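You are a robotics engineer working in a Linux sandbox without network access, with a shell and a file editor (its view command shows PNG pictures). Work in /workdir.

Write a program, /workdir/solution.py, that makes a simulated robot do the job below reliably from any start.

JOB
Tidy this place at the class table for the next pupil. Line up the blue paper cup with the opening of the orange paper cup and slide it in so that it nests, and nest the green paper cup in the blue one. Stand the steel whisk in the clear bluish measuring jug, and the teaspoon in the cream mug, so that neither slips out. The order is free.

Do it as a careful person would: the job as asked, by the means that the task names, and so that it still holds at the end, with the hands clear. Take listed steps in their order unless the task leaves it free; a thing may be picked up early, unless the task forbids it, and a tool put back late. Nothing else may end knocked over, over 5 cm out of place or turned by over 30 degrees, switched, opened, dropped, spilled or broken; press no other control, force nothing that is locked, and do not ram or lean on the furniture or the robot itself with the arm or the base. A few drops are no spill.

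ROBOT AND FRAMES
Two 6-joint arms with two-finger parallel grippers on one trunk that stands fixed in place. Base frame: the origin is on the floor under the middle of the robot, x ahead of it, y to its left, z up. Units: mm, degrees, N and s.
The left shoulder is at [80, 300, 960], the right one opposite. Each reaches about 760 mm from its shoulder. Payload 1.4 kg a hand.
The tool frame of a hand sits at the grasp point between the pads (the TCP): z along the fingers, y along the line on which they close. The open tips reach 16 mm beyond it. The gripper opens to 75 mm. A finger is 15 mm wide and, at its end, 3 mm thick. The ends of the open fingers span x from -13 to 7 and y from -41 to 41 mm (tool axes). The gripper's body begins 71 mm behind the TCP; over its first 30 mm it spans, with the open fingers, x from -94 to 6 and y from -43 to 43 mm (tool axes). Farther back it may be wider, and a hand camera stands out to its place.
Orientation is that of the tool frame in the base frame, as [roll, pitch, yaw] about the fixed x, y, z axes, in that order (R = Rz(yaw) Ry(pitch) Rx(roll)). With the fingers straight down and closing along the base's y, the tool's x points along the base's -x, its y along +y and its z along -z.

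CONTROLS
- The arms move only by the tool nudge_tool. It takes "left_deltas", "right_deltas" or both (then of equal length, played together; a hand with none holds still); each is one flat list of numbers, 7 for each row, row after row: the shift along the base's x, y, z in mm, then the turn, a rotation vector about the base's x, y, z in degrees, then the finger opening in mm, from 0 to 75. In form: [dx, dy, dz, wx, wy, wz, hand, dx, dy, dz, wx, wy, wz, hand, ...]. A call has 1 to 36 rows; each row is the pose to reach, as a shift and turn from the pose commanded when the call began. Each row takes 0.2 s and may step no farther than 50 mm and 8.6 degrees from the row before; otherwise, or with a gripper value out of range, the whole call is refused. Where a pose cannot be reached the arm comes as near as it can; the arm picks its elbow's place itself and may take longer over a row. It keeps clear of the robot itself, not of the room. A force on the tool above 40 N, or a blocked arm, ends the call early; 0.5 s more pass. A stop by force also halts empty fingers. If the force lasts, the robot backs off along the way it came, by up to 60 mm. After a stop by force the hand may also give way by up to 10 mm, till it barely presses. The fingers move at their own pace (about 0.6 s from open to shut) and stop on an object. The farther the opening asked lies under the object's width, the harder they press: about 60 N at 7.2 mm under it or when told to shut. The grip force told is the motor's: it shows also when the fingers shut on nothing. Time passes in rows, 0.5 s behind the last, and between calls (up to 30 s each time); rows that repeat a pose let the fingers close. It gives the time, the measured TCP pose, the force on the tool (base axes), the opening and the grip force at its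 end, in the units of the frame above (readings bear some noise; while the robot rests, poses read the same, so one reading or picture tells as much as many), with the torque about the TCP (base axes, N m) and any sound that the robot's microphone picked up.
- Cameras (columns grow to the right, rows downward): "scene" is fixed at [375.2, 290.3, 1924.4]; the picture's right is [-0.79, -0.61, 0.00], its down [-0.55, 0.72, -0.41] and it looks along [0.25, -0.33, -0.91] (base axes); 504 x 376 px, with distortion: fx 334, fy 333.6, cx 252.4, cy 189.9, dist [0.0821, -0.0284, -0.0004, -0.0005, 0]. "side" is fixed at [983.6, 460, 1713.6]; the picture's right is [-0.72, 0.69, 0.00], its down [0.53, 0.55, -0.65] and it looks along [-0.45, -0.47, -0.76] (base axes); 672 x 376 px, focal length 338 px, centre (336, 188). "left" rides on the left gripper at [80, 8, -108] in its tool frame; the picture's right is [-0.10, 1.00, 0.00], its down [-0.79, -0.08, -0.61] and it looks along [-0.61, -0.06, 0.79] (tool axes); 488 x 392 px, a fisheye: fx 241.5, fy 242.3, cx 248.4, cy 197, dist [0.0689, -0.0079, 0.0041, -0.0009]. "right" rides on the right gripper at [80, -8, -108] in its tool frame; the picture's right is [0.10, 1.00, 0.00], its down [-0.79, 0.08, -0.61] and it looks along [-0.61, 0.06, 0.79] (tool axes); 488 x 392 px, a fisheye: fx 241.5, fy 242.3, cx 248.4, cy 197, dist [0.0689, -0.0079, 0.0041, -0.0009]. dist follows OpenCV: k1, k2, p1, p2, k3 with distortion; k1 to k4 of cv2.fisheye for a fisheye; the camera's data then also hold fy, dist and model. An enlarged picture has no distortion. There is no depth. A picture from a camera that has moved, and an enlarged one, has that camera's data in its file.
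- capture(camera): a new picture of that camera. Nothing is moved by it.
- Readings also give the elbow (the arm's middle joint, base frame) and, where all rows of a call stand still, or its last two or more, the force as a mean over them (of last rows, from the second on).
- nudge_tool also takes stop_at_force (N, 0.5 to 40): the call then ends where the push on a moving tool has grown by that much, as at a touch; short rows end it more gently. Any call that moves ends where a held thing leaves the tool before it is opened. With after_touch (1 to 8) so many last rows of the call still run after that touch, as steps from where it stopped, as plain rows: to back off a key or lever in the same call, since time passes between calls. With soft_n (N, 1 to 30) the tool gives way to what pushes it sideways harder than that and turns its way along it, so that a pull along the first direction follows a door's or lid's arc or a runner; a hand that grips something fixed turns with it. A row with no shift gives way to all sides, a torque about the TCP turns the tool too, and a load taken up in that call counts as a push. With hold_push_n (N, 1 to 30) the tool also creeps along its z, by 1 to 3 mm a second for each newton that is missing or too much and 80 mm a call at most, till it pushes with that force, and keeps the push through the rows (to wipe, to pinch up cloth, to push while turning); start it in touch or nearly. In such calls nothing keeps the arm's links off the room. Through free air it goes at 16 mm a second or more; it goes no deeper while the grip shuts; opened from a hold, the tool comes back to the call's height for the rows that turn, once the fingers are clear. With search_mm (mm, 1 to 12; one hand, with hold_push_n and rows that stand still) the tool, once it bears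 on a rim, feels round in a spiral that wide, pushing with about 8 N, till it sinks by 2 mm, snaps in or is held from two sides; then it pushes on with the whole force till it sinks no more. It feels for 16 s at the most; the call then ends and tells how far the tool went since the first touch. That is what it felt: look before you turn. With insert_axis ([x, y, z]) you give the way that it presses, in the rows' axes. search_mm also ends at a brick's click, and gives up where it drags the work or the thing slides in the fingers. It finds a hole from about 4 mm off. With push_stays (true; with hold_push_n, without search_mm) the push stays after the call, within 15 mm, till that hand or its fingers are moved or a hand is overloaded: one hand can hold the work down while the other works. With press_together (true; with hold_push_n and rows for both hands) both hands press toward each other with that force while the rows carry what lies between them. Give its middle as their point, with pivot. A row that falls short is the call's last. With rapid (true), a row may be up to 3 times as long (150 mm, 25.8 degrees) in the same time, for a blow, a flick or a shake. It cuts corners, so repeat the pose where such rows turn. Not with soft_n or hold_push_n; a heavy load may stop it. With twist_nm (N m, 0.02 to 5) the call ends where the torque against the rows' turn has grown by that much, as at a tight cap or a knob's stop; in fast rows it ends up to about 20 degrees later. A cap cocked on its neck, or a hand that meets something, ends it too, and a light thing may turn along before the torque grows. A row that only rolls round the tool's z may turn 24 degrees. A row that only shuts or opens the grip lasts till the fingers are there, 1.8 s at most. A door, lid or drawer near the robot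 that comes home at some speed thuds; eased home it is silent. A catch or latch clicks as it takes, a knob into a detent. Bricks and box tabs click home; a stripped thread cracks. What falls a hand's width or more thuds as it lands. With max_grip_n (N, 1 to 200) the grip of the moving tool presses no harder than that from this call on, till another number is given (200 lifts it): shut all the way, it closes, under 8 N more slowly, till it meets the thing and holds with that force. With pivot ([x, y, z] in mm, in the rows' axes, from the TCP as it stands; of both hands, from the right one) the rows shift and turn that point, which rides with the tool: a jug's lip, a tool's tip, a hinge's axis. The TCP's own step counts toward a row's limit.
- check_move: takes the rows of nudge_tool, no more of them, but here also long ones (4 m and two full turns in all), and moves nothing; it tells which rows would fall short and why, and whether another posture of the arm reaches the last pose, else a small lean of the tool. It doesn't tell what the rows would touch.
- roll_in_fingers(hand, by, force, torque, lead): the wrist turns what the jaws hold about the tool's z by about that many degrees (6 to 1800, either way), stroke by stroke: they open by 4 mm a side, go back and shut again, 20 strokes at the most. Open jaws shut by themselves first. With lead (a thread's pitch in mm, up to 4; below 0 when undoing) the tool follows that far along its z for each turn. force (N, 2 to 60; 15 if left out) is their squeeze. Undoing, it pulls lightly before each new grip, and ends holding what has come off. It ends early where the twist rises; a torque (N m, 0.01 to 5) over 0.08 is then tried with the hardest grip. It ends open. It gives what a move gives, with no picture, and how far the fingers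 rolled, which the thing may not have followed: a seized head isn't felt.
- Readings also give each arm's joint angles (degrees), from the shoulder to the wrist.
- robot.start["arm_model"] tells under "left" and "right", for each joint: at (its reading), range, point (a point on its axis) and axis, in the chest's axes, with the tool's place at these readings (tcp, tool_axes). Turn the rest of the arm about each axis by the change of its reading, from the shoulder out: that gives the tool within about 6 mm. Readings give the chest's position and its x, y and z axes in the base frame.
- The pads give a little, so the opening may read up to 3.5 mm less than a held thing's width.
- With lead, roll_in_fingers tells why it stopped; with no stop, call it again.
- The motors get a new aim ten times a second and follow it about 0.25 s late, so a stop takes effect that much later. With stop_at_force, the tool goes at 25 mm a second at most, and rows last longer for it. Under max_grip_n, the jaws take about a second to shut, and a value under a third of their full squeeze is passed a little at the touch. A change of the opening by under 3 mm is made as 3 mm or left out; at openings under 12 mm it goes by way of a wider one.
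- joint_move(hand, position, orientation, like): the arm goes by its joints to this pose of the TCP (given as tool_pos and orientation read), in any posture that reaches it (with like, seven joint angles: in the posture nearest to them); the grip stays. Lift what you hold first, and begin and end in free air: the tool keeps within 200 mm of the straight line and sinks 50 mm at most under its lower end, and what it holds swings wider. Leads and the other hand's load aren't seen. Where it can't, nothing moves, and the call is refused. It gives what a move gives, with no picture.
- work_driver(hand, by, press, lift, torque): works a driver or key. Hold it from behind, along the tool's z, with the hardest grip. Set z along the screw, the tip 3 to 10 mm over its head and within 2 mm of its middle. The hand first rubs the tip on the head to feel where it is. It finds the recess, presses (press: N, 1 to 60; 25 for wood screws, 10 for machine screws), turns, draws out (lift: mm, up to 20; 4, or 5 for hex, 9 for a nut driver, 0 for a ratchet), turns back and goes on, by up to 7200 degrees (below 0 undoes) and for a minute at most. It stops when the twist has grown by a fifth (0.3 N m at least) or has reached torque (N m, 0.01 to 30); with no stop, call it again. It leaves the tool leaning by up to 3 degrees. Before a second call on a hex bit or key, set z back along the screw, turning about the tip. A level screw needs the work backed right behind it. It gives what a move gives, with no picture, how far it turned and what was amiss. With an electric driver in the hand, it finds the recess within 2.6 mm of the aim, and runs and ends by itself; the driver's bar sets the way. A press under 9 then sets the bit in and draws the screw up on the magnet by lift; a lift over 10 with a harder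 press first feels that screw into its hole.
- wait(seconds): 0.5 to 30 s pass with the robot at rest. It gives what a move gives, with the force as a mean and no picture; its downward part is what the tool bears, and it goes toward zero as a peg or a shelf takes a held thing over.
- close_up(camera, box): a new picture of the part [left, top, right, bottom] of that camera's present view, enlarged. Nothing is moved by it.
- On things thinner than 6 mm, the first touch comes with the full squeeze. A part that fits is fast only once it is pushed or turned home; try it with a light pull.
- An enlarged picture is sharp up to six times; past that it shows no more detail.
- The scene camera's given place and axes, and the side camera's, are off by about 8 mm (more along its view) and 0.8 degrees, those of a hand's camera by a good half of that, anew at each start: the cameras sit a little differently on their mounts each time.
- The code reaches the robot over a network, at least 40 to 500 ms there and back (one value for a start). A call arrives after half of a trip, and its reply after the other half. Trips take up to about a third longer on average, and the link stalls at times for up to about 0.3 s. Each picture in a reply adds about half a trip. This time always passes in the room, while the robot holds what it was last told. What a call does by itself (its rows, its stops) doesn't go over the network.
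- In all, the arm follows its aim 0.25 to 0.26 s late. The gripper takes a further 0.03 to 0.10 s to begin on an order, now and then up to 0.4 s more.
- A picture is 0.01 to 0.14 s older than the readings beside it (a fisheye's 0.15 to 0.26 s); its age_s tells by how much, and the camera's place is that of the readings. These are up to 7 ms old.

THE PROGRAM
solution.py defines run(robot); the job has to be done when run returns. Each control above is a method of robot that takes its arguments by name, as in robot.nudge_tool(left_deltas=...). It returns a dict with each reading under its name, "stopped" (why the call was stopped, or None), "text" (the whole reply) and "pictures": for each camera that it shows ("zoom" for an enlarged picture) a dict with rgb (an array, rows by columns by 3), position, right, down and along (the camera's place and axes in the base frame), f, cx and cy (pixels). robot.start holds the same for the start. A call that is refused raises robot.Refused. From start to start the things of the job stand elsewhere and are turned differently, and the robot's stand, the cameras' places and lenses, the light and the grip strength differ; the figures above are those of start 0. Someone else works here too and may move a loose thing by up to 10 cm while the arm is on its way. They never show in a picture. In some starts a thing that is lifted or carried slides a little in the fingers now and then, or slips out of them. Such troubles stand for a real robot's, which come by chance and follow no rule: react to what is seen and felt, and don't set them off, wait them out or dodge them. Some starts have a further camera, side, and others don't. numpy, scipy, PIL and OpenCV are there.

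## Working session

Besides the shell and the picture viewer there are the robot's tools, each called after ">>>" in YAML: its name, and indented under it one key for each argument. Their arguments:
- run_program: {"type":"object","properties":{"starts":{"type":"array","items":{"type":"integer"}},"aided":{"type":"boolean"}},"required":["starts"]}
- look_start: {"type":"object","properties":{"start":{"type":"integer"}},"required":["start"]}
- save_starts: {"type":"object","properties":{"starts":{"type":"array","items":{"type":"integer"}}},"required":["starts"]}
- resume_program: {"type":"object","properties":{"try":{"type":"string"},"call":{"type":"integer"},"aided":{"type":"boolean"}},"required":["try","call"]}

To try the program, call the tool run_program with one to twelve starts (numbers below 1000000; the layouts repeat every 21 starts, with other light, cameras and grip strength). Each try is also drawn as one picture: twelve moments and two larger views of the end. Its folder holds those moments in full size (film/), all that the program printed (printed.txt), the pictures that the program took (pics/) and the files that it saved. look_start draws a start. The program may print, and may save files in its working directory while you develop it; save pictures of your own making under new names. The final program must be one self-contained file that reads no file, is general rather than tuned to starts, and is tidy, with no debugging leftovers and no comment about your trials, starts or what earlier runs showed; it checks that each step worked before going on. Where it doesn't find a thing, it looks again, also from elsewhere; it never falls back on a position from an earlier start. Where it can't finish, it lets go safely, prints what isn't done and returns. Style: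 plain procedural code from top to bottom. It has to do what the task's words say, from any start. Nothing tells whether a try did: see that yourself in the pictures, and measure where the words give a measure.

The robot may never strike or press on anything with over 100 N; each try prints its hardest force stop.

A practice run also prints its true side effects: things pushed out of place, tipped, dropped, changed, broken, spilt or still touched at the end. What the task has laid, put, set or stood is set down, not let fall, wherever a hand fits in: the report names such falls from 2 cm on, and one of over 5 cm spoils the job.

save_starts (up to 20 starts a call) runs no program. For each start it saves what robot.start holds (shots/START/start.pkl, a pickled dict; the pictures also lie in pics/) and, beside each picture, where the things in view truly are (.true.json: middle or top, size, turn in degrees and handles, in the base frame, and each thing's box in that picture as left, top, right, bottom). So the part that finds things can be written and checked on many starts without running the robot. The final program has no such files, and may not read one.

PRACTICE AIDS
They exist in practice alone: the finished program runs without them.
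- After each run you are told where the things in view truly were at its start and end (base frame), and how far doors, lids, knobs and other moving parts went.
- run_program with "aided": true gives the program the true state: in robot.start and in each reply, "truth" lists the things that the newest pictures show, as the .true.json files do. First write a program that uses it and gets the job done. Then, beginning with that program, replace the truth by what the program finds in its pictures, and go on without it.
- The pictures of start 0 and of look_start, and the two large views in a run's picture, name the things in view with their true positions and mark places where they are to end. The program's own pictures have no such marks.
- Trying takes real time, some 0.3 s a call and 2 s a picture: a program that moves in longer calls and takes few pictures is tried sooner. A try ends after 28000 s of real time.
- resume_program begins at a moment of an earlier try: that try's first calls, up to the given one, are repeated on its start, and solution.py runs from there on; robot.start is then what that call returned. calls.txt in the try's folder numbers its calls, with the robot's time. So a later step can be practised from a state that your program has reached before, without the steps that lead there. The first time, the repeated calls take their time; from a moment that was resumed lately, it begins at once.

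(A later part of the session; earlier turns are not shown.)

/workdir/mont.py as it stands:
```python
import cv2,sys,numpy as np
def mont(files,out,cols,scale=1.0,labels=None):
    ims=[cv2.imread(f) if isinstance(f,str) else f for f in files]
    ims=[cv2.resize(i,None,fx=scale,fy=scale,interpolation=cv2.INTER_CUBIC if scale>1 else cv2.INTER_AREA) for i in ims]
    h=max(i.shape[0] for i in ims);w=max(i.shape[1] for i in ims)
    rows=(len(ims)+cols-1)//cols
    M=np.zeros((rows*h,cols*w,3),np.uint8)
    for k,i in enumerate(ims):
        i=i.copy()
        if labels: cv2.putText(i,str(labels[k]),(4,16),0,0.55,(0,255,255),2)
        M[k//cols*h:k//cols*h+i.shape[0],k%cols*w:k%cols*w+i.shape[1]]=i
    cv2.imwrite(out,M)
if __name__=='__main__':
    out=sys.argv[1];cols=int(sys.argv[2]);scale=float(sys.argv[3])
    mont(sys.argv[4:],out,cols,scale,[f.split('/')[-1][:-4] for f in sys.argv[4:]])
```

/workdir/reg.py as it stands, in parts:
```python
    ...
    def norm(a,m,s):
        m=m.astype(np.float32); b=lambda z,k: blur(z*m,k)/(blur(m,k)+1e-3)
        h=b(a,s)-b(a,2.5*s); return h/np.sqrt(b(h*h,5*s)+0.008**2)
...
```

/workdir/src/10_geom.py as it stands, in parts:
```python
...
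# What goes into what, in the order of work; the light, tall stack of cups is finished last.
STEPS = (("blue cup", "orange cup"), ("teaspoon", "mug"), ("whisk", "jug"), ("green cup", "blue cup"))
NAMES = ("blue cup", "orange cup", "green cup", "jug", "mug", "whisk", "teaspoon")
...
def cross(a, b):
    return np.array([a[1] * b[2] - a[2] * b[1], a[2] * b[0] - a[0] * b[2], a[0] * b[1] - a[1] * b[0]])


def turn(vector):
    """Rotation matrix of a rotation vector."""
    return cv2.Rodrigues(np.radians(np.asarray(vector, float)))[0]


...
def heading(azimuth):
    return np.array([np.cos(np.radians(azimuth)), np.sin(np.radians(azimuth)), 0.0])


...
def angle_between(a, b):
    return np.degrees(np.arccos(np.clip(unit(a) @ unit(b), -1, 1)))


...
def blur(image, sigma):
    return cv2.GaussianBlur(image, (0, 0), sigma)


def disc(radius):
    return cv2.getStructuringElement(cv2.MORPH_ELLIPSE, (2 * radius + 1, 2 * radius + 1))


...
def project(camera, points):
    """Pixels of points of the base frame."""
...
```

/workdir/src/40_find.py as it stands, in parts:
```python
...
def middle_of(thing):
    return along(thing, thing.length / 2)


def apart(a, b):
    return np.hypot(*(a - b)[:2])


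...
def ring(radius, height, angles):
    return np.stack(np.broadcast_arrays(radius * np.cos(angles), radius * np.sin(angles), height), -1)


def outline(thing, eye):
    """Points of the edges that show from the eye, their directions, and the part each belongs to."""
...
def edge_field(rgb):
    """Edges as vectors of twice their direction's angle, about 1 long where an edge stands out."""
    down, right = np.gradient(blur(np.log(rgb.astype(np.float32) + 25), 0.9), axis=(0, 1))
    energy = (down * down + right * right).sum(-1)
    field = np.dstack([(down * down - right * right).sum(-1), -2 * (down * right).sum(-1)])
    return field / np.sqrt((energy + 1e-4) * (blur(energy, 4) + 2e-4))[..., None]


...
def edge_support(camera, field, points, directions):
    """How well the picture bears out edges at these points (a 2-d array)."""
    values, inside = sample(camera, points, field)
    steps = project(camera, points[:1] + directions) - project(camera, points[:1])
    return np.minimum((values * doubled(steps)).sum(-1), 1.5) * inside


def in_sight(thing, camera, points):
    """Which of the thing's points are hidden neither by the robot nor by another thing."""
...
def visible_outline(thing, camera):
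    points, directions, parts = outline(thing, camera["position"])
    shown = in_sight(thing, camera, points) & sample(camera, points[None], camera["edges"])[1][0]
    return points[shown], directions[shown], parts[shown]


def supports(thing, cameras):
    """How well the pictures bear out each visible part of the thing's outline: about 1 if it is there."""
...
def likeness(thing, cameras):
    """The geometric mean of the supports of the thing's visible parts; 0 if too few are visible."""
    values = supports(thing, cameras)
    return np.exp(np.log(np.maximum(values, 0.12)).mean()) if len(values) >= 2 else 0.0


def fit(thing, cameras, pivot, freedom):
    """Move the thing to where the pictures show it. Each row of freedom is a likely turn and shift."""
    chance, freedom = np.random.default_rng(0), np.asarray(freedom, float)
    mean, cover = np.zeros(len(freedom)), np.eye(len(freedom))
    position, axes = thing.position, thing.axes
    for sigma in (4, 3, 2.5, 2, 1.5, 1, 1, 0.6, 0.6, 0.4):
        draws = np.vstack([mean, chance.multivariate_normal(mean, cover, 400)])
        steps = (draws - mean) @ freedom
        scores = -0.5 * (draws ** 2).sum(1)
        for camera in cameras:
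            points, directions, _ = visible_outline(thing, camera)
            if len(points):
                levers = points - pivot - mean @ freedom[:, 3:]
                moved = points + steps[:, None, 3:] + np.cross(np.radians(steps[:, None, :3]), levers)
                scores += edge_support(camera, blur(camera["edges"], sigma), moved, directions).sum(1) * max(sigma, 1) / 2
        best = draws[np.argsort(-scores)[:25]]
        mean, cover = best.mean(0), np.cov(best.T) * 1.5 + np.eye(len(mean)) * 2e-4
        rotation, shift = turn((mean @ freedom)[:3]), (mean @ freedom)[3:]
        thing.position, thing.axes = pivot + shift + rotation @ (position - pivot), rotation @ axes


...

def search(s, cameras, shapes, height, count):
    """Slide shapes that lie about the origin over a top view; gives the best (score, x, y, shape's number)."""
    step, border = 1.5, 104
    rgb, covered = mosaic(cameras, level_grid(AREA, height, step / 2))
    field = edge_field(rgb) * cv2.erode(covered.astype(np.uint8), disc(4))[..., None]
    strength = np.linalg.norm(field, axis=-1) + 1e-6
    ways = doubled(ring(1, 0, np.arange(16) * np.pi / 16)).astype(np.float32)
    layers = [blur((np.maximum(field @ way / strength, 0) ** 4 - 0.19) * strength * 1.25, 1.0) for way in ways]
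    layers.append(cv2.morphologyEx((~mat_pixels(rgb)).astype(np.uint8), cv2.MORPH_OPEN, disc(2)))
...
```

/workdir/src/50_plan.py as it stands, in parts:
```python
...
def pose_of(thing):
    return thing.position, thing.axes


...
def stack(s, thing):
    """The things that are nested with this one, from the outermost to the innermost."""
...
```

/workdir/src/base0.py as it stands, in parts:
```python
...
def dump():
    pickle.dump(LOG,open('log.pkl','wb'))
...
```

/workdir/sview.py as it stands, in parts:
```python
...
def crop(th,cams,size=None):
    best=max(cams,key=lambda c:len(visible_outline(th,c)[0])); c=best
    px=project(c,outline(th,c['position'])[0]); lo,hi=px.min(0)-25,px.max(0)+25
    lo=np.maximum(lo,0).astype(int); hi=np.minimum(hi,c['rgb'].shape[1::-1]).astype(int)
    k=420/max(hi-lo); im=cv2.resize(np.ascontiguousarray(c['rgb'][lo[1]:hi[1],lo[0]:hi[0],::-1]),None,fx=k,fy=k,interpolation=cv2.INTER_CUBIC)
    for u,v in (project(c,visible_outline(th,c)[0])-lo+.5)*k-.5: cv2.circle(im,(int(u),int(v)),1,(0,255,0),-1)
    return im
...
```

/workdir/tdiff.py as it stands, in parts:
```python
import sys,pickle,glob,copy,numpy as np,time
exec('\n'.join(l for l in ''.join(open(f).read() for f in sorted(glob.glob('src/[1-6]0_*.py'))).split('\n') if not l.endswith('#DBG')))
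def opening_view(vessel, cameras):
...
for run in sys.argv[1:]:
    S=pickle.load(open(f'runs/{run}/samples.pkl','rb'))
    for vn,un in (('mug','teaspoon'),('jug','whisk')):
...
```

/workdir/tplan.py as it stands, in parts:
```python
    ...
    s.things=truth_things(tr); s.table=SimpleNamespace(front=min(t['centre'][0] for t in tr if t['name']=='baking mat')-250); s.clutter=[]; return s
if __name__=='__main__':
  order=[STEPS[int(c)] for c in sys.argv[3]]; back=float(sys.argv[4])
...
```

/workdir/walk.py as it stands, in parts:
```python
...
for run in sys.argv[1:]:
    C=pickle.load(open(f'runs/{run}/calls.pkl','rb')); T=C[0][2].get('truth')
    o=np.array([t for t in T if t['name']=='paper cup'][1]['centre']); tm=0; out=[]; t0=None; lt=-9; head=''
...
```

View /workdir/v/a.jpg

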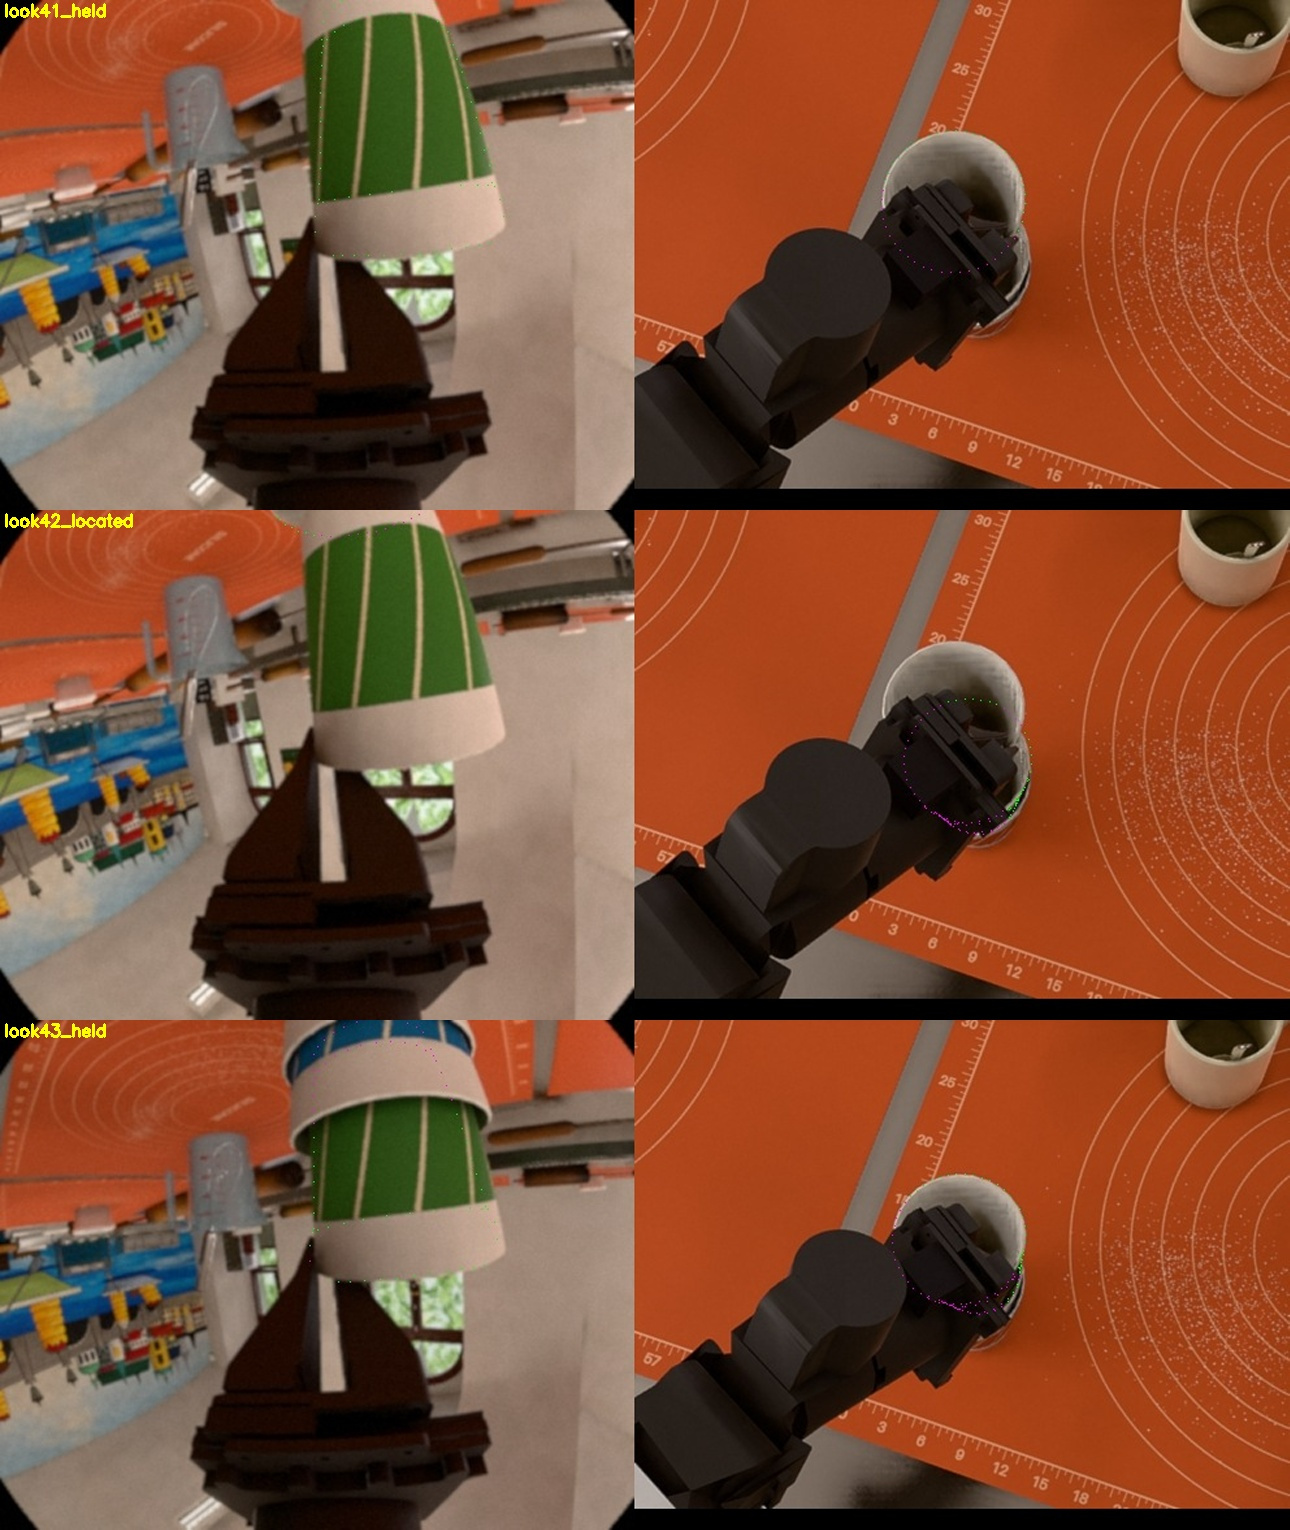

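```bash
cd /workdir && cat > t40.py <<'E'
import sys,pickle,numpy as np
from sview import *
S=pickle.load(open('runs/021_start40/samples.pkl','rb'))
ims=[]
for c,t,n,cams,tr in S:
    if t.startswith('held') and n=='green cup':
        cams=[dict(x,edges=edge_field(x['rgb'])) for x in cams]; th=cams[0]['things'][n]
        print(c,t,tr,[supports(th,[x]) for x in cams])
        ims.append(crop(th,cams[:1]))
mont(ims,'v/a.jpg',3)
E
export OMP_NUM_THREADS=1; python3 t40.py
```

```text
358 held T[8 1 4] z929 t1/1 [array([1.2, 1.2, 1.3, 0.3, 1.2]), array([1.2, 1.5, 1.2, 1.5, 1.5])]
363 held T[ 1 -1 -3] z1053 t1/7 [array([1.2, 1.2, 1. , 0.2, 1.1, 1. ]), array([1.5, 1.4])]
369 held T[ 0  3 -3] z984 t6/4 [array([0.8, 1. , 1.1, 1.1]), array([1.3, 1.5, 1.5])]
```

View /workdir/v/a.jpg

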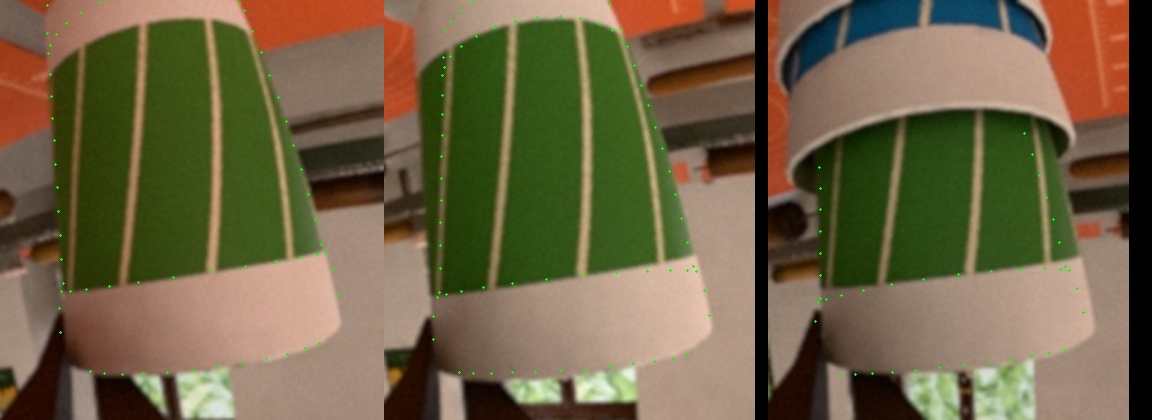

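```bash
cd /workdir && ls -la runs/*/samples.pkl | awk '{print $5, $9}'; ls runs | tr '\n' ' '; python3 - <<'E'
import pickle
C=pickle.load(open('runs/021_start40/calls.pkl','rb'))
for t in C[362][2]['truth']: print(t)
E
```

```text
117496564 runs/017_start1/samples.pkl
151957304 runs/017_start5/samples.pkl
115830198 runs/020_start12/samples.pkl
121635061 runs/020_start19/samples.pkl
61974631 runs/020_start2/samples.pkl
62569671 runs/020_start4/samples.pkl
59093355 runs/020_start8/samples.pkl
53878402 runs/020_start9/samples.pkl
167317605 runs/021_start23/samples.pkl
74244236 runs/021_start24/samples.pkl
92378692 runs/021_start36/samples.pkl
184564276 runs/021_start40/samples.pkl
002_start1 003_start1 004_start9 005_start2 005_start7 006_start0 006_start10 006_start15 006_start19 006_start3 006_start5 006_start6 006_start8 007_start6 008_start0 009_start0 010_start0 011_start0 012_start0 013_start5 014_start0 015_start0 016_start0 017_start1 017_start5 018_start0 019_start0 020_start12 020_start19 020_start2 020_start4 020_start8 020_start9 021_start12 021_start16 021_start23 021_start24 021_start36 021_start40 022_start16 023_start16 {'name': 'paper cup', 'centre': [519.0, 99.0, 935.0], 'size': [82.0, 78.0, 100.0], 'yaw': 93.0, 'tilt': 0, 'foot_top_z': [885.0, 986.0]}
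{'name': 'paper cup', 'centre': [519.0, 99.0, 902.0], 'size': [82.0, 78.0, 100.0], 'yaw': 102.0, 'tilt': 0, 'foot_top_z': [851.0, 952.0]}
{'name': 'paper cup', 'centre': [520.0, 100.0, 1053.0], 'size': [82.0, 78.0, 100.0], 'yaw': -79.0, 'tilt': 1, 'foot_top_z': [1002.0, 1105.0]}
{'name': 'whisk', 'centre': [713.0, -305.0, 979.0], 'size': [289.0, 56.0, 53.0], 'yaw': 81.0, 'tilt': 93, 'foot_top_z': [840.0, 1118.0], 'handles': [[719.0, -345.0, 1049.0]]}
{'name': 'measuring jug', 'centre': [712.0, -282.0, 924.0], 'size': [173.0, 120.0, 145.0], 'yaw': -123.0, 'tilt': 0, 'foot_top_z': [851.0, 996.0], 'handles': [[669.0, -350.0, 931.0]]}
{'name': 'teaspoon', 'centre': [738.0, -26.0, 925.0], 'size': [140.0, 29.0, 14.0], 'yaw': 30.0, 'tilt': 109, 'foot_top_z': [857.0, 994.0], 'handles': [[732.0, -28.0, 944.0]]}
{'name': 'mug', 'centre': [775.0, -25.0, 899.0], 'size': [116.0, 78.0, 95.0], 'yaw': -42.0, 'tilt': 0, 'foot_top_z': [851.0, 946.0], 'handles': [[815.0, -60.0, 907.0]]}
{'name': 'baking mat', 'centre': [655.0, -155.0, 851.0], 'corners': [[405.0, -495.0, 851.0], [905.0, -494.0, 851.0], [905.0, 185.0, 851.0], [405.0, 185.0, 851.0]], 'top_z': 851.0, 'own_corners': [[405.0, 185.0, 851.0], [405.0, -495.0, 851.0], [905.0, -494.0, 851.0], [905.0, 185.0, 851.0]], 'lies_open': 1.0}
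```

```bash
cd /workdir && cp -r src src_bak4 && python3 - <<'E'
import re
p='src/40_find.py'; t=open(p).read()
old=t[t.index('def fit(thing'):t.index('def search(')]
new='''def errors(turns=(), shifts=(), drifts=(), held=False):
    """Likely errors, one a row: the turn and shift of a thing, and the drift of the hand, which a held thing shares."""
    still = np.zeros(3)
    return np.array([np.r_[v, still, still] for v in turns] + [np.r_[still, v, still] for v in shifts]
                    + [np.r_[still, v * held, v] for v in drifts])


def set_eye(camera, position):
    """Correct the place of a hand's camera, and that of the hand with it."""
    if "arm" in camera:
        camera["arm"].drift = camera["arm"].drift + position - camera["position"]
        camera["position"] = position


def fit(thing, cameras, pivot, freedom):
    """Move the thing, and the hand if the first camera is on one, by these errors till the pictures agree."""
    chance = np.random.default_rng(0)
    mean, cover = np.zeros(len(freedom)), np.eye(len(freedom))
    position, axes, eye = thing.position, thing.axes, cameras[0]["position"]
    for sigma in (4, 3, 2.5, 2, 1.5, 1, 1, 0.6, 0.6, 0.4):
        draws = np.vstack([mean, chance.multivariate_normal(mean, cover, 100 * len(mean) + 200)])
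        turns, shifts, drifts = np.split(((draws - mean) @ freedom)[:, None], 3, axis=-1)
        scores = -PRIOR * (draws ** 2).sum(1)
        for camera in cameras:
            points, directions, _ = visible_outline(thing, camera)
            if len(points):
                levers = points - pivot - mean @ freedom[:, 3:6]
                moved = points + shifts + np.cross(np.radians(turns), levers) - drifts * ("arm" in camera)
                scores += edge_support(camera, blur(camera["edges"], sigma), moved, directions).sum(1) * max(sigma, 1) / 2
        best = draws[np.argsort(-scores)[:len(draws) // 16]]
        mean, cover = best.mean(0), np.cov(best.T) * 1.5 + np.eye(len(mean)) * 2e-4
        rotation, shift, drift = np.split(mean @ freedom, 3)
        thing.position, thing.axes = pivot + shift + turn(rotation) @ (position - pivot), turn(rotation) @ axes
        set_eye(cameras[0], eye + drift)


PRIOR = 0.5


'''
t=t.replace(old,new); open(p,'w').write(t)
E
cat > mklooks.py <<'E'
"""mklooks.py RUN...: compact two-camera looks with starts and truth -> v/looks/RUN.pkl"""
import sys,pickle,os,copy,numpy as np
os.makedirs('v/looks',exist_ok=True)
for run in sys.argv[1:]:
    S=pickle.load(open(f'runs/{run}/samples.pkl','rb')); C=pickle.load(open(f'runs/{run}/calls.pkl','rb'))
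    out=[]; last={}; inhand={}; gauge=[]
    for c,tag,n,cams,tr in S:
        th=cams[0]['things'][n]
        truth=next((r['truth'] for _,_,r in C[c:c-9:-1] if r.get('truth')),None)
        truth=sum([r.get('truth') or [] for _,_,r in C[c:c-3:-1]],[])
        if len(cams)==2 and cams[0].get('model')=='fisheye':
            cam=cams[0]; start=last.get(n)
            if tag.startswith('held'):
                if n in inhand and inhand[n][0]: start=(cam['position']+cam['axes']@inhand[n][1],cam['axes']@inhand[n][2])
                elif start is not None:
                    start=None
                inhand[n]=(True,(th.position-cam['position'])@cam['axes'],cam['axes'].T@th.axes)
            else: inhand.pop(n,None)
            out.append(dict(run=run,call=c,tag=tag,name=n,cams=cams,start=start,truth=truth,old=tr))
        elif tag=='located' and th.kind=='cup' and tr.endswith('t0/0'):
            gauge.append([float(v) for v in tr[2:tr.index(']')].split()])
        last[n]=(th.position,th.axes)
    g=np.median(gauge,0)
    for o in out: o['gauge']=g
    pickle.dump(out,open(f'v/looks/{run}.pkl','wb')); print(run,len(out),g)
E
export OMP_NUM_THREADS=1; python3 mklooks.py 017_start1 017_start5 020_start12 020_start19 020_start2 020_start4 020_start8 020_start9 021_start23 021_start24 021_start36 021_start40; du -sh v/looks
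```

```text
017_start1 40 [7. 4. 3.]
017_start5 84 [12. -3.  0.]
020_start12 56 [ 0.5 -8.   5. ]
020_start19 59 [2. 3. 1.]
020_start2 29 [-5. -2.  0.]
020_start4 35 [6. 1. 0.]
020_start8 35 [2. 1. 0.]
020_start9 32 [-3. -3.  0.]
021_start23 28 [-3.  3.  0.]
021_start24 33 [-1.  3.  1.]
021_start36 39 [-4.  3.  0.]
021_start40 44 [ 7. -1.  0.]
489M	v/looks
```

```bash
cd /workdir && cat > elooks.py <<'E'
"""elooks.py kinds variant-dict...: refit the recorded two-camera looks"""
import sys,pickle,glob,copy,numpy as np
src=''.join(open(f).read() for f in sorted(glob.glob('src/[1-6]0_*.py')))
exec('\n'.join(l for l in src.split('\n') if not l.endswith('#DBG')))
np.set_printoptions(precision=1,suppress=True,linewidth=200)
def truth_of(th,o):
    c=[t for t in o['truth'] if t['name'].split()[-1]==th.kind]
    mid=middle_of(th)-heading(th.handle)*-{'mug':19,'jug':15}.get(th.kind,0)+o['gauge']
    if not c: return None,None
    t=min(c,key=lambda t:np.linalg.norm(t['centre']-mid)); return np.array(t['centre'])-mid,t['tilt']
def cams_of(o,v):
    things=copy.deepcopy(o['cams'][0]['things']); th=things[o['name']]
    for t in things.values(): t.profile=PROFILES[t.kind]
    cams=[dict(c,things=things) for c in o['cams']]
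    rgb=cams[0]['rgb']
    if v.get('open') and th.kind=='cup': rgb=cv2.morphologyEx(rgb,cv2.MORPH_OPEN,disc(v['open']))
    cams[0]['edges']=edge_field(rgb); cams[1]['edges']=edge_field(cams[1]['rgb'])
    cams[0]['arm']=SimpleNamespace(drift=np.zeros(3))
    return things,cams
def tool_of(cam):
    side=1 if True else -1
    lens=np.array([[-0.10,1.0,0],[-0.79,-0.08,-0.61],[-0.61,-0.06,0.79]]).T
    lens=np.array([[0,1.0,0],[-0.79,0,-0.61],[-0.61,0,0.79]]).T
    ax=cam['axes']@lens.T; return cam['position']-ax@[80,0,-108],ax
def held_fit(th,cams,v):
    p,ax=tool_of(cams[0]); x,y,z=ax.T; d=v.get('drift',0)
    fit(th,cams[:1] if v.get('own') else cams,p+z*10,errors([y*6,x*2,z*2],[x*3,y*1.5,z*3],np.eye(3)*d if d else [],held=True))
def table_fit(th,cams,v):
    d=v.get('drift',0); sp=v.get('spread',3)
    fit(th,cams,middle_of(th),errors([UP*3]*(th.kind in PARTS),np.eye(3)[:2]*sp,np.eye(3)*d if d else []))
def run(kinds,v,runs=None):
    global PRIOR; PRIOR=v.get('prior',0.5); rows=[]
    for f in sorted(glob.glob('v/looks/*.pkl')):
        if runs and not any(r in f for r in runs): continue
        L=pickle.load(open(f,'rb'))
        for i,o in enumerate(L):
            th=o['cams'][0]['things'][o['name']]
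            if not(o['tag'].startswith('held') and th.kind in kinds) or o['start'] is None: continue
            nxt=L[i+1] if i+1<len(L) and L[i+1]['call']==o['call'] and L[i+1]['tag']=='located' else None
            things,cams=cams_of(o,v); th=things[o['name']]
            if angle_between(th.axes[:,2],o['start'][1][:,2])<9: th.position,th.axes=o['start']
            held_fit(th,cams,v); d1=cams[0]['arm'].drift.copy(); l1=likeness(th,cams); rel=l2=None
            if nxt:
                ve=things[nxt['name']]; table_fit(ve,cams,v); l2=likeness(ve,cams); th.position=th.position+cams[0]['arm'].drift-d1
                a,_=truth_of(th,o); b,_=truth_of(ve,o); rel=None if a is None or b is None else a-b
            e,tilt=truth_of(th,o)
            rows.append(dict(id=f"{o['run']}:{o['call']}",kind=th.kind,e=e,tilt=tilt,mt=angle_between(th.axes[:,2],UP),l1=l1,l2=l2,rel=rel,d1=d1,d=cams[0]['arm'].drift))
    return rows
if __name__=='__main__':
    for spec in sys.argv[2:]:
        v=eval(f'dict({spec})'); R=run(sys.argv[1].split(','),v); R=[r for r in R if r['e'] is not None]
        rel=np.array([r['rel'] for r in R if r['rel'] is not None]); dt=np.array([r['mt']-r['tilt'] for r in R])
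        h=np.hypot(rel[:,0],rel[:,1])
        print(spec,'n',len(R),len(rel),'rel xy med/90/max',np.percentile(h,[50,90,100]),'z',np.percentile(rel[:,2],[5,50,95]),'tilt',np.percentile(abs(dt),[50,90,100]),
              'L1',np.round(np.percentile([r['l1'] for r in R],[0,10,50]),2).tolist(),'L2',np.round(np.percentile([r['l2'] for r in R if r['l2'] is not None],[0,10,50]),2).tolist(),flush=True)
        if v.get('all'):
            for r in R: print(r['id'],r['kind'],'e',r['e'],f"t{r['tilt']}/{r['mt']:.0f} L{r['l1']:.2f}",r['l2'] and f"{r['l2']:.2f}",'rel',r['rel'],'d',r['d1'],r['d'])
E
export OMP_NUM_THREADS=1; (time python3 elooks.py cup "drift=0" "drift=2.5" > v/e1.txt) 2>&1 | grep real & python3 elooks.py cup "drift=0,open=3" "drift=2.5,open=3" > v/e2.txt; wait; cat v/e1.txt v/e2.txt
```

```text
real	0m33.996s
drift=0 n 68 65 rel xy med/90/max [ 2.1  3.9 16. ] z [-4.4  0.4  2.8] tilt [0.7 2.9 5.9] L1 [0.73, 0.92, 1.02] L2 [0.0, 0.74, 1.2]
drift=2.5 n 68 65 rel xy med/90/max [2.4 5.3 7.4] z [-2.2 -0.6  2.3] tilt [0.4 2.2 5.9] L1 [0.73, 0.93, 1.01] L2 [0.0, 0.84, 1.22]
drift=0,open=3 n 68 65 rel xy med/90/max [ 2.5  6.1 10.3] z [-4.6  0.4  4. ] tilt [ 0.8  4.2 10.7] L1 [0.8, 0.87, 0.98] L2 [0.0, 0.76, 1.19]
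drift=2.5,open=3 n 68 65 rel xy med/90/max [3.1 5.7 8.7] z [-5.8 -0.8  3.1] tilt [0.5 3.6 6.7] L1 [0.74, 0.9, 1.0] L2 [0.0, 0.79, 1.21]
```

```bash
cd /workdir && export OMP_NUM_THREADS=1; python3 elooks.py cup "drift=2.5,all=1" | sed -E 's/ +/ /g; s/\[ /[/g; s/ \]/]/g; s/ cup / /; s/_start/_/' 
```

```text
drift=2.5,all=1 n 68 65 rel xy med/90/max [2.4 5.3 7.4] z [-2.2 -0.6 2.3] tilt [0.4 2.2 5.9] L1 [0.73, 0.93, 1.01] L2 [0.0, 0.84, 1.22]
017_1:79 e [0.3 -0.2 -2.5] t7/6 L0.94 1.37 rel [-1.7 0.1 -0.] d [-0.6 0.8 -0.1] [-0.8 0.2 1.2]
017_1:85 e [0.7 -0.8 -1.4] t1/0 L1.17 1.12 rel [1.7 -0.2 2.1] d [1. -0.8 0.5] [1.3 0.4 1.6]
017_1:123 e [2. -1. -3.3] t10/12 L0.86 1.29 rel [2.3 -3.1 -2.2] d [2.3 -0.6 1.] [-0.9 -0. 1.2]
017_1:129 e [1.7 -1.4 -0.7] t1/1 L1.15 0.96 rel [4.1 -3.2 0.5] d [0.1 0.3 0.] [-0. 2.1 -0.]
017_5:73 e [-1.1 0.7 0.1] t1/1 L1.03 1.45 rel [-0.3 0.3 -0.4] d [4.6 0.7 -0.1] [3.5 0.8 0.7]
017_5:86 e [-0.2 -0.4 -0.9] t2/2 L1.01 1.45 rel [1. -2.9 -1.4] d [3.5 0.6 0.3] [2.3 1.5 2.2]
017_5:122 e [-1.9 1. 0.8] t1/1 L1.04 1.46 rel [-0.7 0.3 0.3] d [3.7 1. 0.1] [3.5 0.6 0.7]
017_5:135 e [-0.4 -0.3 -0.7] t1/2 L0.95 1.44 rel [2. -2.8 -1.2] d [4.2 -0.2 0.3] [2.9 0.3 1.8]
017_5:171 e [-2. 1.2 0.6] t0/0 L0.96 1.47 rel [-0.8 0. 0.1] d [3.5 0.6 -0.1] [3.2 0.8 0.9]
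017_5:184 e [-1.1 1.1 0.7] t2/2 L0.96 1.46 rel [0.7 -1. 0.2] d [3.4 0.9 0.2] [2.8 0.9 1.3]
017_5:220 e [-1.7 -0.5 -0.5] t1/1 L0.96 1.48 rel [-0.1 -2.4 -1.] d [2.6 1.6 -0.3] [2.4 2.3 2.4]
017_5:233 e [-0.9 -0. -0.7] t2/2 L1.02 1.41 rel [0.4 -3. -1.2] d [3.2 0.1 0.1] [2.2 0.4 2.]
017_5:363 e [-2.3 0.5 0.5] t1/1 L0.99 1.43 rel [-1.2 -0.2 0.] d [3.7 0.7 0.] [3.4 0.8 0.9]
017_5:376 e [-0.4 0.5 -0.5] t2/2 L0.97 1.39 rel [0.9 -2.4 -1.] d [3.3 0.1 0.1] [1.8 0.6 2.]
017_5:427 e [-0.7 2.8 -0.2] t1/1 L1.02 1.42 rel [0. 0.5 -0.7] d [4.4 -0.1 0.4] [2.8 -3.1 0.6]
017_5:433 e [4. 0.9 2.2] t0/3 L0.84 1.28 rel [5.3 -0.6 1.7] d [3.1 1.9 1.] [1. -0.4 0.1]
017_5:467 e [-1.6 -0.7 2.4] t1/1 L0.95 1.39 rel [1.8 -1.8 0.4] d [2.9 1.1 -0.1] [2.6 2.5 -0.9]
017_5:480 e [-0.8 -0.2 1.1] t2/2 L0.96 1.40 rel [0.8 -3. -0.9] d [2.8 0.3 -0.] [1.1 0.9 0.5]
017_5:513 e [-1. -1.3 0.8] t1/1 L0.97 1.40 rel [2.1 -3.6 -1.2] d [3.2 0.4 0.1] [2.4 1.9 0.6]
017_5:526 e [-0.4 -1.3 0.6] t2/2 L0.91 1.40 rel [1.8 -3.2 -1.4] d [2.4 -0.1 0.1] [0.9 0.9 0.7]
017_5:559 e [-1.7 -1.4 2.6] t0/0 L0.97 1.33 rel [1.9 -2.1 0.6] d [3.7 1.4 -0.] [3.4 2.7 -1.2]
017_5:566 e [0. 0.1 3.3] t3/3 L0.88 0.95 rel [2.3 -5.6 2.3] d [2. -0.8 0.] [0.7 -0.7 -1.6]
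020_12:77 e [0.3 -0. -6.6] t1/1 L0.98 1.33 rel [1.9 -2.3 -2.1] d [2.9 -0.4 0.4] [1.6 0.8 0.8]
020_12:83 e [0.3 -0.4 -4.7] t1/1 L1.15 1.02 rel [3.9 -2.9 0.8] d [2.7 -0.7 0.3] [1.6 0.1 -0.1]
020_12:119 e [0.6 -1. -6.8] t6/7 L0.92 1.22 rel [1.7 -2.5 -1.2] d [2.2 -0.4 0.4] [1.3 0.9 1.6]
020_12:125 e [1.4 0.4 -4.9] t0/1 L1.08 0.99 rel [1.9 -1.3 0.7] d [1.1 0.4 0.4] [-1. 0.3 0.7]
020_19:77 e [1.1 0.7 -1.1] t5/5 L0.95 1.27 rel [1.8 1.4 -0.6] d [0.9 0.4 0.1] [-0.6 -1.3 1.3]
020_19:83 e [2.7 1.3 1.9] t0/4 L0.73 1.19 rel [2.2 2.3 2.4] d [-0.3 0.5 0.3] [-0.7 0.5 0.3]
020_19:120 e [-0.6 -0.3 -0.2] t2/0 L0.98 0.0 rel [-0.2 -0. -1.2] d [1.5 0. 0.3] [1.1 0.2 -0.8]
020_19:136 e [0. -0.2 -1.1] t2/1 L0.95 0.0 rel [-0.1 0.1 -2.1] d [1. 0.3 0.2] [0.1 0.4 -0.7]
020_19:172 e [0.8 -0.9 -0.5] t2/0 L0.94 0.0 rel [1.7 -1.1 -1.5] d [1.3 -0.1 0.5] [0.8 0.2 -0.3]
020_19:188 e [-0.1 0.5 0.2] t1/0 L0.97 0.0 rel [0.1 1. -0.8] d [0.8 -0.7 0.] [0.9 -0.9 -1.7]
020_19:227 e [0.7 -0.6 -0.9] t1/0 L1.06 0.0 rel [1.4 -0.6 -1.9] d [1. 0.2 0.4] [0.7 0.5 -0.5]
020_19:243 e [-0.4 -0.3 0.4] t1/0 L1.04 0.0 rel [-0.2 0.1 -0.6] d [0.1 -0.7 0.1] [0.2 -1. -1.]
020_19:277 e [-0. -1.1 0.] t2/2 L0.98 1.35 rel [1.2 -0.6 -2.] d [1.4 -2.4 0.4] [0.6 -2.1 -1.9]
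020_19:283 e [3.5 -1.3 3.2] t2/2 L1.01 0.91 rel [6.3 0.6 1.2] d [1.7 -0.5 0.3] [-0.1 -0.7 -3.4]
020_2:79 e [-3.3 -2.1 -0.1] t5/6 L1.06 1.38 rel [-3.5 0.4 -0.6] d [1.3 -2.8 -1.] [3.1 -0.7 0.8]
020_2:85 e [-3.9 0. 1.6] t2/2 L1.22 1.25 rel [-3.5 1.5 2.1] d [2. -0.8 0.3] [4.5 -0.9 0.3]
020_2:123 e [0.5 0.5 2.2] t9/10 L1.13 1.17 rel [0.2 -0.4 -0.4] d [1.9 0.5 1.8] [-0.4 1.3 -1.4]
020_4:81 e [1.8 -0.9 -0.9] t1/1 L1.04 1.45 rel [1.6 -0.7 -1.4] d [0.1 0.3 0.2] [-1.8 0.7 2.5]
020_4:87 e [-0.6 -1.4 1.9] t1/2 L1.27 1.12 rel [-1.2 -0.5 2.4] d [2.7 0. 1.3] [3.3 1.1 -0.2]
020_4:125 e [-0.5 -2.7 3.4] t1/0 L1.27 1.49 rel [0.4 -1.7 -0.6] d [2.1 -0.7 -0.8] [2.8 1.1 -2.6]
020_4:131 e [-1.4 0.3 4.7] t0/1 L1.25 1.17 rel [-3.9 -0.1 0.8] d [0.1 -0.5 -0.7] [1.4 -1.5 -3.5]
020_8:77 e [-1. -0.4 0.6] t6/5 L0.99 1.18 rel [-0.7 0.1 0.1] d [0.4 1.8 0.3] [0.6 1.7 1.3]
020_8:83 e [-1.4 -1. 1.1] t2/0 L1.25 1.19 rel [-2.7 0.1 1.6] d [1.5 -1.1 0.] [0.8 -0.8 -1.]
020_8:120 e [-1.5 0.8 -0.6] t7/7 L1.01 1.28 rel [-1.3 -0. -0.6] d [0.7 1.3 0.5] [1.1 -0.5 2.4]
020_8:126 e [-4.3 -2.1 1.1] t1/2 L1.29 1.10 rel [-3.1 -1.6 0.1] d [-1. -1.2 -0.5] [1.3 0. -0.3]
020_9:78 e [1.7 -0.6 0.5] t1/1 L1.05 1.29 rel [2.6 -0.8 0.] d [-1.7 0.7 -0.1] [-3.2 1.4 -0.9]
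020_9:85 e [3.4 -3.3 1.8] t2/5 L0.95 1.16 rel [5.4 -3.2 2.3] d [0.8 -1.5 0.5] [-1.9 2.2 0.4]
020_9:124 e [0.1 -2.7 -1.5] t2/2 L1.13 1.28 rel [1.8 -0.9 -3.] d [-0.1 0.8 -0.3] [-0.3 3.3 0.9]
020_9:130 e [2.1 0.8 2.8] t2/5 L1.22 1.15 rel [2.4 0.1 2.3] d [0.3 -2.2 0.] [-0.7 -2.4 -0.8]
021_24:76 e [0.1 -0.9 -2.1] t0/0 L0.95 1.22 rel [1.8 -1.4 -1.6] d [0.3 1.9 -0.3] [0.8 4. 2.2]
021_24:82 e [0.8 0.7 -0.3] t1/1 L1.05 1.15 rel [3.1 0.1 1.2] d [0.6 0.8 0.2] [0.8 1.7 0.9]
021_24:234 e [1.4 -0.8 0.3] t3/3 L0.88 1.22 rel [0.9 -1.6 -2.2] d [0.2 1.1 0.3] [-0.4 1.8 -0.7]
021_24:241 e [-2.5 2.2 1.] t0/5 L1.19 1.16 rel [-1.7 2.2 -1.5] d [1.1 -0.7 0.3] [3.3 -0.4 -3.4]
021_36:78 e [-0.6 1. 0.5] t6/6 L1.07 1.20 rel [-1.6 0.9 0.] d [-0.8 -1.1 -0.9] [-0.1 -3. 0.5]
021_36:84 e [0.5 -1.2 3.7] t1/3 L1.28 1.18 rel [-0.4 0.4 3.2] d [0.4 -0.5 -0.2] [1.4 -0.6 -1.7]
021_36:209 e [-0.7 -5.3 2.8] t10/10 L1.05 1.09 rel [1.4 -1.7 -0.7] d [-0.4 -1.9 -1.7] [0.3 1.2 -2.5]
021_36:215 e [-2.4 -1.8 4.2] t5/7 L1.10 1.07 rel [-0.7 2.6 0.7] d [2. -0.2 -0.] [3.1 2.1 -4.7]
021_36:234 e [-0.3 0.4 2.6] t13/14 L0.98 1.01 rel [0.2 0.9 -0.9] d [-0.9 -0. -0.6] [0.5 -1.3 -2.4]
021_36:240 e [-2.6 -0.4 2.1] t8/12 L1.09 1.22 rel [-4. 3.6 -1.4] d [1.1 1.2 0.7] [3.3 1.4 -3.1]
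021_40:80 e [-0.9 -0.3 1.8] t1/1 L1.01 None rel None d [1.1 -1.7 0.4] [1.1 -1.7 0.4]
021_40:101 e [-1.8 -1.2 0.6] t5/5 L1.01 None rel None d [1.8 -0.4 0.5] [1.8 -0.4 0.5]
021_40:145 e [-1.4 -1.4 0.9] t1/1 L1.00 None rel None d [2.5 -2. 0.3] [2.5 -2. 0.3]
021_40:167 e [-1.9 0.7 0.6] t13/13 L0.99 1.42 rel [-0. 0. 0.1] d [0.6 1. 0.1] [0.6 -0.4 1.8]
021_40:173 e [-0.2 1.4 -1.6] t0/0 L1.12 1.27 rel [3.3 2.6 -2.1] d [1.8 0.1 0.4] [0.5 -1.7 2.1]
021_40:363 e [-5.4 1. -3.5] t1/7 L0.98 0.80 rel [-6.5 -0.6 -3.] d [0.1 0.1 0.] [-0.7 -1.4 0.7]
021_40:369 e [-9.8 0.7 -7.4] t6/5 L1.19 0.98 rel [-6.2 4.1 -5.9] d [-0.8 -2.3 -0.2] [1.8 0.9 3.9]
```

```bash
cd /workdir && cat > t41.py <<'E'
from elooks import *
from mont import mont
def big(cam,ths,k=2.6,box=None):
    px=np.vstack([project(cam,outline(th,cam['position'])[0]) for th in ths]); lo,hi=px.min(0)-15,px.max(0)+15
    lo=np.maximum(lo,0).astype(int); hi=np.minimum(hi,cam['rgb'].shape[1::-1]).astype(int)
    im=cv2.resize(np.ascontiguousarray(cam['rgb'][lo[1]:hi[1],lo[0]:hi[0],::-1]),None,fx=k,fy=k,interpolation=cv2.INTER_CUBIC)
    for th,c in zip(ths,[(0,255,255),(255,0,255)]):
        for u,v in (project(cam,visible_outline(th,cam)[0])-lo+.5)*k-.5: cv2.circle(im,(int(round(u)),int(round(v))),1,c,-1)
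    return im
if __name__=='__main__':
    ims=[]; v=eval(f'dict({sys.argv[1]})')
    for spec in sys.argv[2:]:
        r,c=spec.split(':'); L=pickle.load(open(f'v/looks/{r}.pkl','rb')); os_=[o for o in L if o['call']==int(c)]; o=os_[0]
        things,cams=cams_of(o,v); th=things[o['name']]
        if o['start'] is not None: th.position,th.axes=o['start']
        held_fit(th,cams,v); ths=[th]; d1=cams[0]['arm'].drift.copy()
        if len(os_)>1: ve=things[os_[1]['name']]; table_fit(ve,cams,v); th.position=th.position+cams[0]['arm'].drift-d1; ths.append(ve)
        ims.append(big(cams[0],ths))
    mont(ims,'v/a.jpg',3)
E
export OMP_NUM_THREADS=1; python3 t41.py drift=2.5 020_start9:85 020_start19:283 020_start4:131
```

```text
(no output)
```

View /workdir/v/a.jpg

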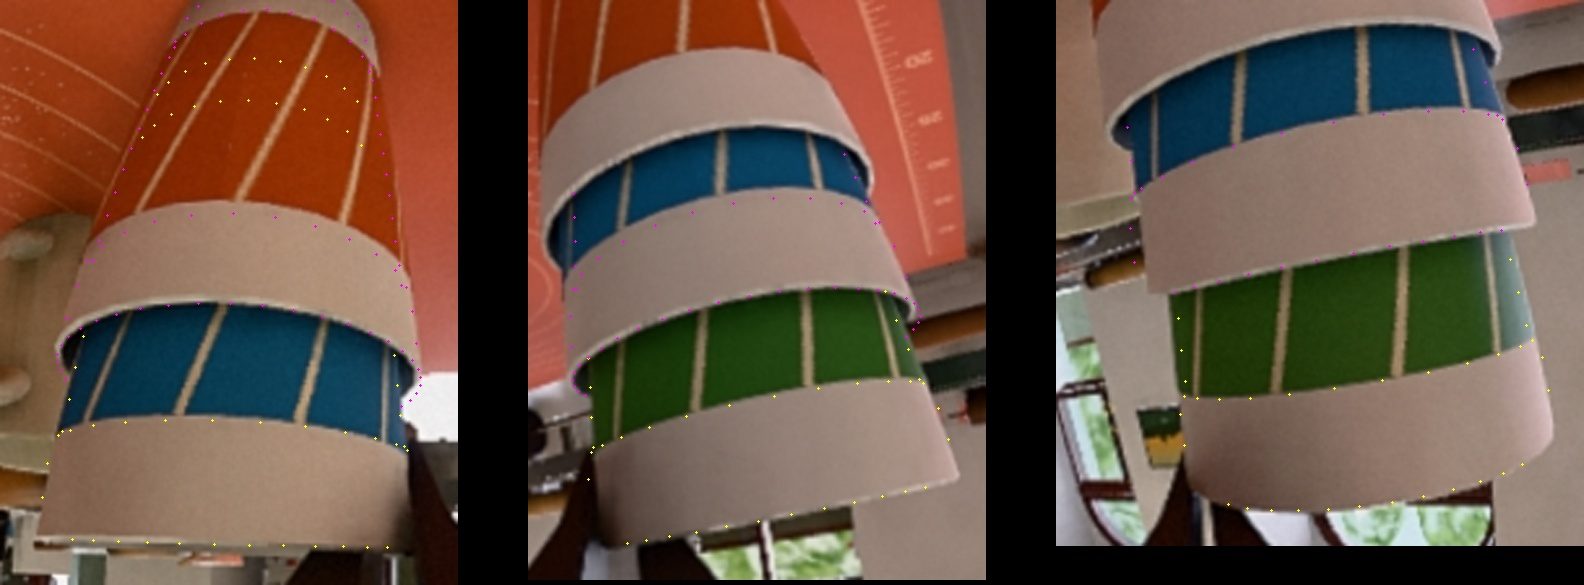

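```bash
cd /workdir && cat > tshape.py <<'E'
from elooks import *
from scipy.ndimage import map_coordinates
from scipy.sparse import lil_matrix
H=100.5
def curves(P,eye):
    r0,r1,b0,b1,bulge=P; rad=lambda h:r0+(r1-r0)*h/H+bulge*4*(h/H)*(1-h/H)
    facing,away=np.arctan2(eye[1],eye[0]),np.hypot(eye[0],eye[1]); out=[]
    h=np.linspace(4,H-3,24); g=(rad(h)+(r1-r0)/H*(eye[2]-h))/away
    for sd in(-1,1): out.append(ring(rad(h),h,facing+sd*np.arccos(np.clip(g,-.95,.95))))
    for b in (0,b0,b1,H): out.append(ring(rad(b),b,facing+np.linspace(-1.05,1.05,16)))
    return out
def pix(P,pose,cam):
    eye=(cam['position']-pose[0])@pose[1]; cs=[c@pose[1].T+pose[0] for c in curves(P,eye)]
    px=[project(cam,c) for c in cs]; d=np.vstack([np.gradient(p,axis=0) for p in px]); d/=np.linalg.norm(d,axis=1,keepdims=True)
    return np.vstack(px),d[:,::-1]*[1,-1],np.vstack(cs)
def move(pose,e): mid=pose[0]+pose[1][:,2]*50; R=turn(pose[1]@[e[3],e[4],0]); return mid+e[:3]+R@(pose[0]-mid),R@pose[1]
D=[]
for f in sorted(glob.glob('v/looks/*.pkl')):
    L=pickle.load(open(f,'rb')); n=0
    for i,o in enumerate(L):
        th=o['cams'][0]['things'][o['name']]
        if th.kind!='cup' or th.inside or not o['tag'].startswith('held') or n>=5: continue
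        if any(apart(t.position,th.position)<30 and t is not th and abs(t.position[2]-th.position[2])<110 for t in o['cams'][0]['things'].values()): continue
        cam=o['cams'][0]; im=np.log(blur(cam['rgb'].astype(np.float32),.7)+25); n+=1
        D.append(dict(cam=cam,im=im,pose=pose_of(th),th=th,id=f"{o['run']}:{o['call']}"))
print(len(D)); P=np.array([27.5,41,13,81,0.])
for it,reach in enumerate((4,3,2,2,1.5,1.5)):
    for d in D:
        px,n,pts=pix(P,d['pose'],d['cam']); t=np.arange(-reach-1,reach+1.01,.25); q=px[:,None]+n[:,None]*t[:,None]
        prof=np.stack([map_coordinates(d['im'][...,c],[q[...,1],q[...,0]],order=1,mode='nearest') for c in range(3)],-1)
        g=np.linalg.norm(prof[:,4:]-prof[:,:-4],axis=-1); tt=t[2:-2]; k=g.argmax(1)
        ok=(g.max(1)>.06)&(k>0)&(k<len(tt)-1)&(px>3).all(1)&(px<[484,388]).all(1)&in_sight(d['th'],d['cam'],pts)
        d['obs']=(px+n*tt[k][:,None],n,ok)
    def res(x):
        return np.concatenate([np.r_[((pix(x[:5],move(d['pose'],x[5+5*i:10+5*i]),d['cam'])[0]-d['obs'][0])*d['obs'][1]).sum(1)*d['obs'][2]] for i,d in enumerate(D)])
    m=112; J=lil_matrix((m*len(D),5+5*len(D)),dtype=int); J[:,:5]=1
    for i in range(len(D)): J[m*i:m*i+m,5+5*i:10+5*i]=1
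    r=least_squares(res,np.r_[P,np.zeros(5*len(D))],jac_sparsity=J,loss='cauchy',f_scale=.4,max_nfev=12,diff_step=None); P=r.x[:5]
    for i,d in enumerate(D): d['pose']=move(d['pose'],r.x[5+5*i:10+5*i])
    e=r.fun[r.fun!=0]; print(np.round(P,2).tolist(),len(e),round(np.median(abs(e)),2))
F=r.fun.reshape(len(D),m); print(np.round([np.median(F[:,j][F[:,j]!=0]) if (F[:,j]!=0).sum()>5 else np.nan for j in range(m)],1))
E
export OMP_NUM_THREADS=1; time python3 tshape.py
```

```text
46
[27.49, 41.56, 12.57, 80.7, -0.35] 3772 0.78
[27.75, 41.21, 12.11, 80.32, -0.16] 3688 0.57
[27.83, 41.13, 11.81, 80.13, -0.1] 3601 0.47
[27.86, 41.09, 11.61, 80.06, -0.07] 3614 0.45
[27.89, 41.13, 11.5, 80.04, -0.09] 3524 0.43
[27.9, 41.11, 11.4, 80.02, -0.07] 3521 0.44
[-0.2 -0.3 -0.3  0.4  0.4  0.   0.2  0.5  0.5  0.5 -0.4 -0.  -0.2 -0.3  0.4 -0.3 -0.3  0.2 -0.1 -0.  -0.2 -0.2  0.1  0.2  0.3  0.4  0.4 -1.3 -0.2 -0.2  0.   0.   0.   0.2  0.2 -0.3  0.  -0.1 -0.1
 -0.2 -0.  -0.  -0.   0.2  0.2  0.1  0.   0.   0.  -0.   0.  -0.  -0.   0.   0.   0.  -0.  -0.2 -0.2  0.  -0.  -0.1  0.  -0.   1.6  nan  nan  nan  nan  nan  nan  nan  nan  nan  nan  nan  nan  nan
  nan  1.4 -0.   0.  -0.2  0.   0.   0.1  0.  -0.2  0.1  0.   0.   0.   0.2  0.2  0.   0.1  0.5  0.5  0.2 -0.1 -0.4 -0.2 -0.2 -0.4 -0.1 -0.2  0.   0.   0.1  0.   0.5  0.4]
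real	0m13.483s
user	0m13.180s
sys	0m0.268s
```

```bash
cd /workdir && cat > t42.py <<'E'
from t41 import *
ims=[]
for r,k in (('021_start36',0),('021_start36',2),('020_start19',2),('020_start9',1)):
    L=pickle.load(open(f'v/looks/{r}.pkl','rb')); o=L[k]; things,cams=cams_of(o,{}); th=things[o['name']]; print(o['call'],o['tag'],supports(th,cams[:1]))
    ims.append(big(cams[0],[th],2.3))
mont(ims,'v/a.jpg',4)
E
export OMP_NUM_THREADS=1; python3 t42.py
```

```text
62 located [1.3 1.4 1.4 1.3 1.1 0.8 1.2]
72 held [1.3 1.3 1.1 1.4 0.2 1.1]
71 held [1.3 1.3 1.3 1.2 0.2 1.2]
67 located [1.4 1.3 1.2 0.7 0.2 0.3 0.8 1.3]
```

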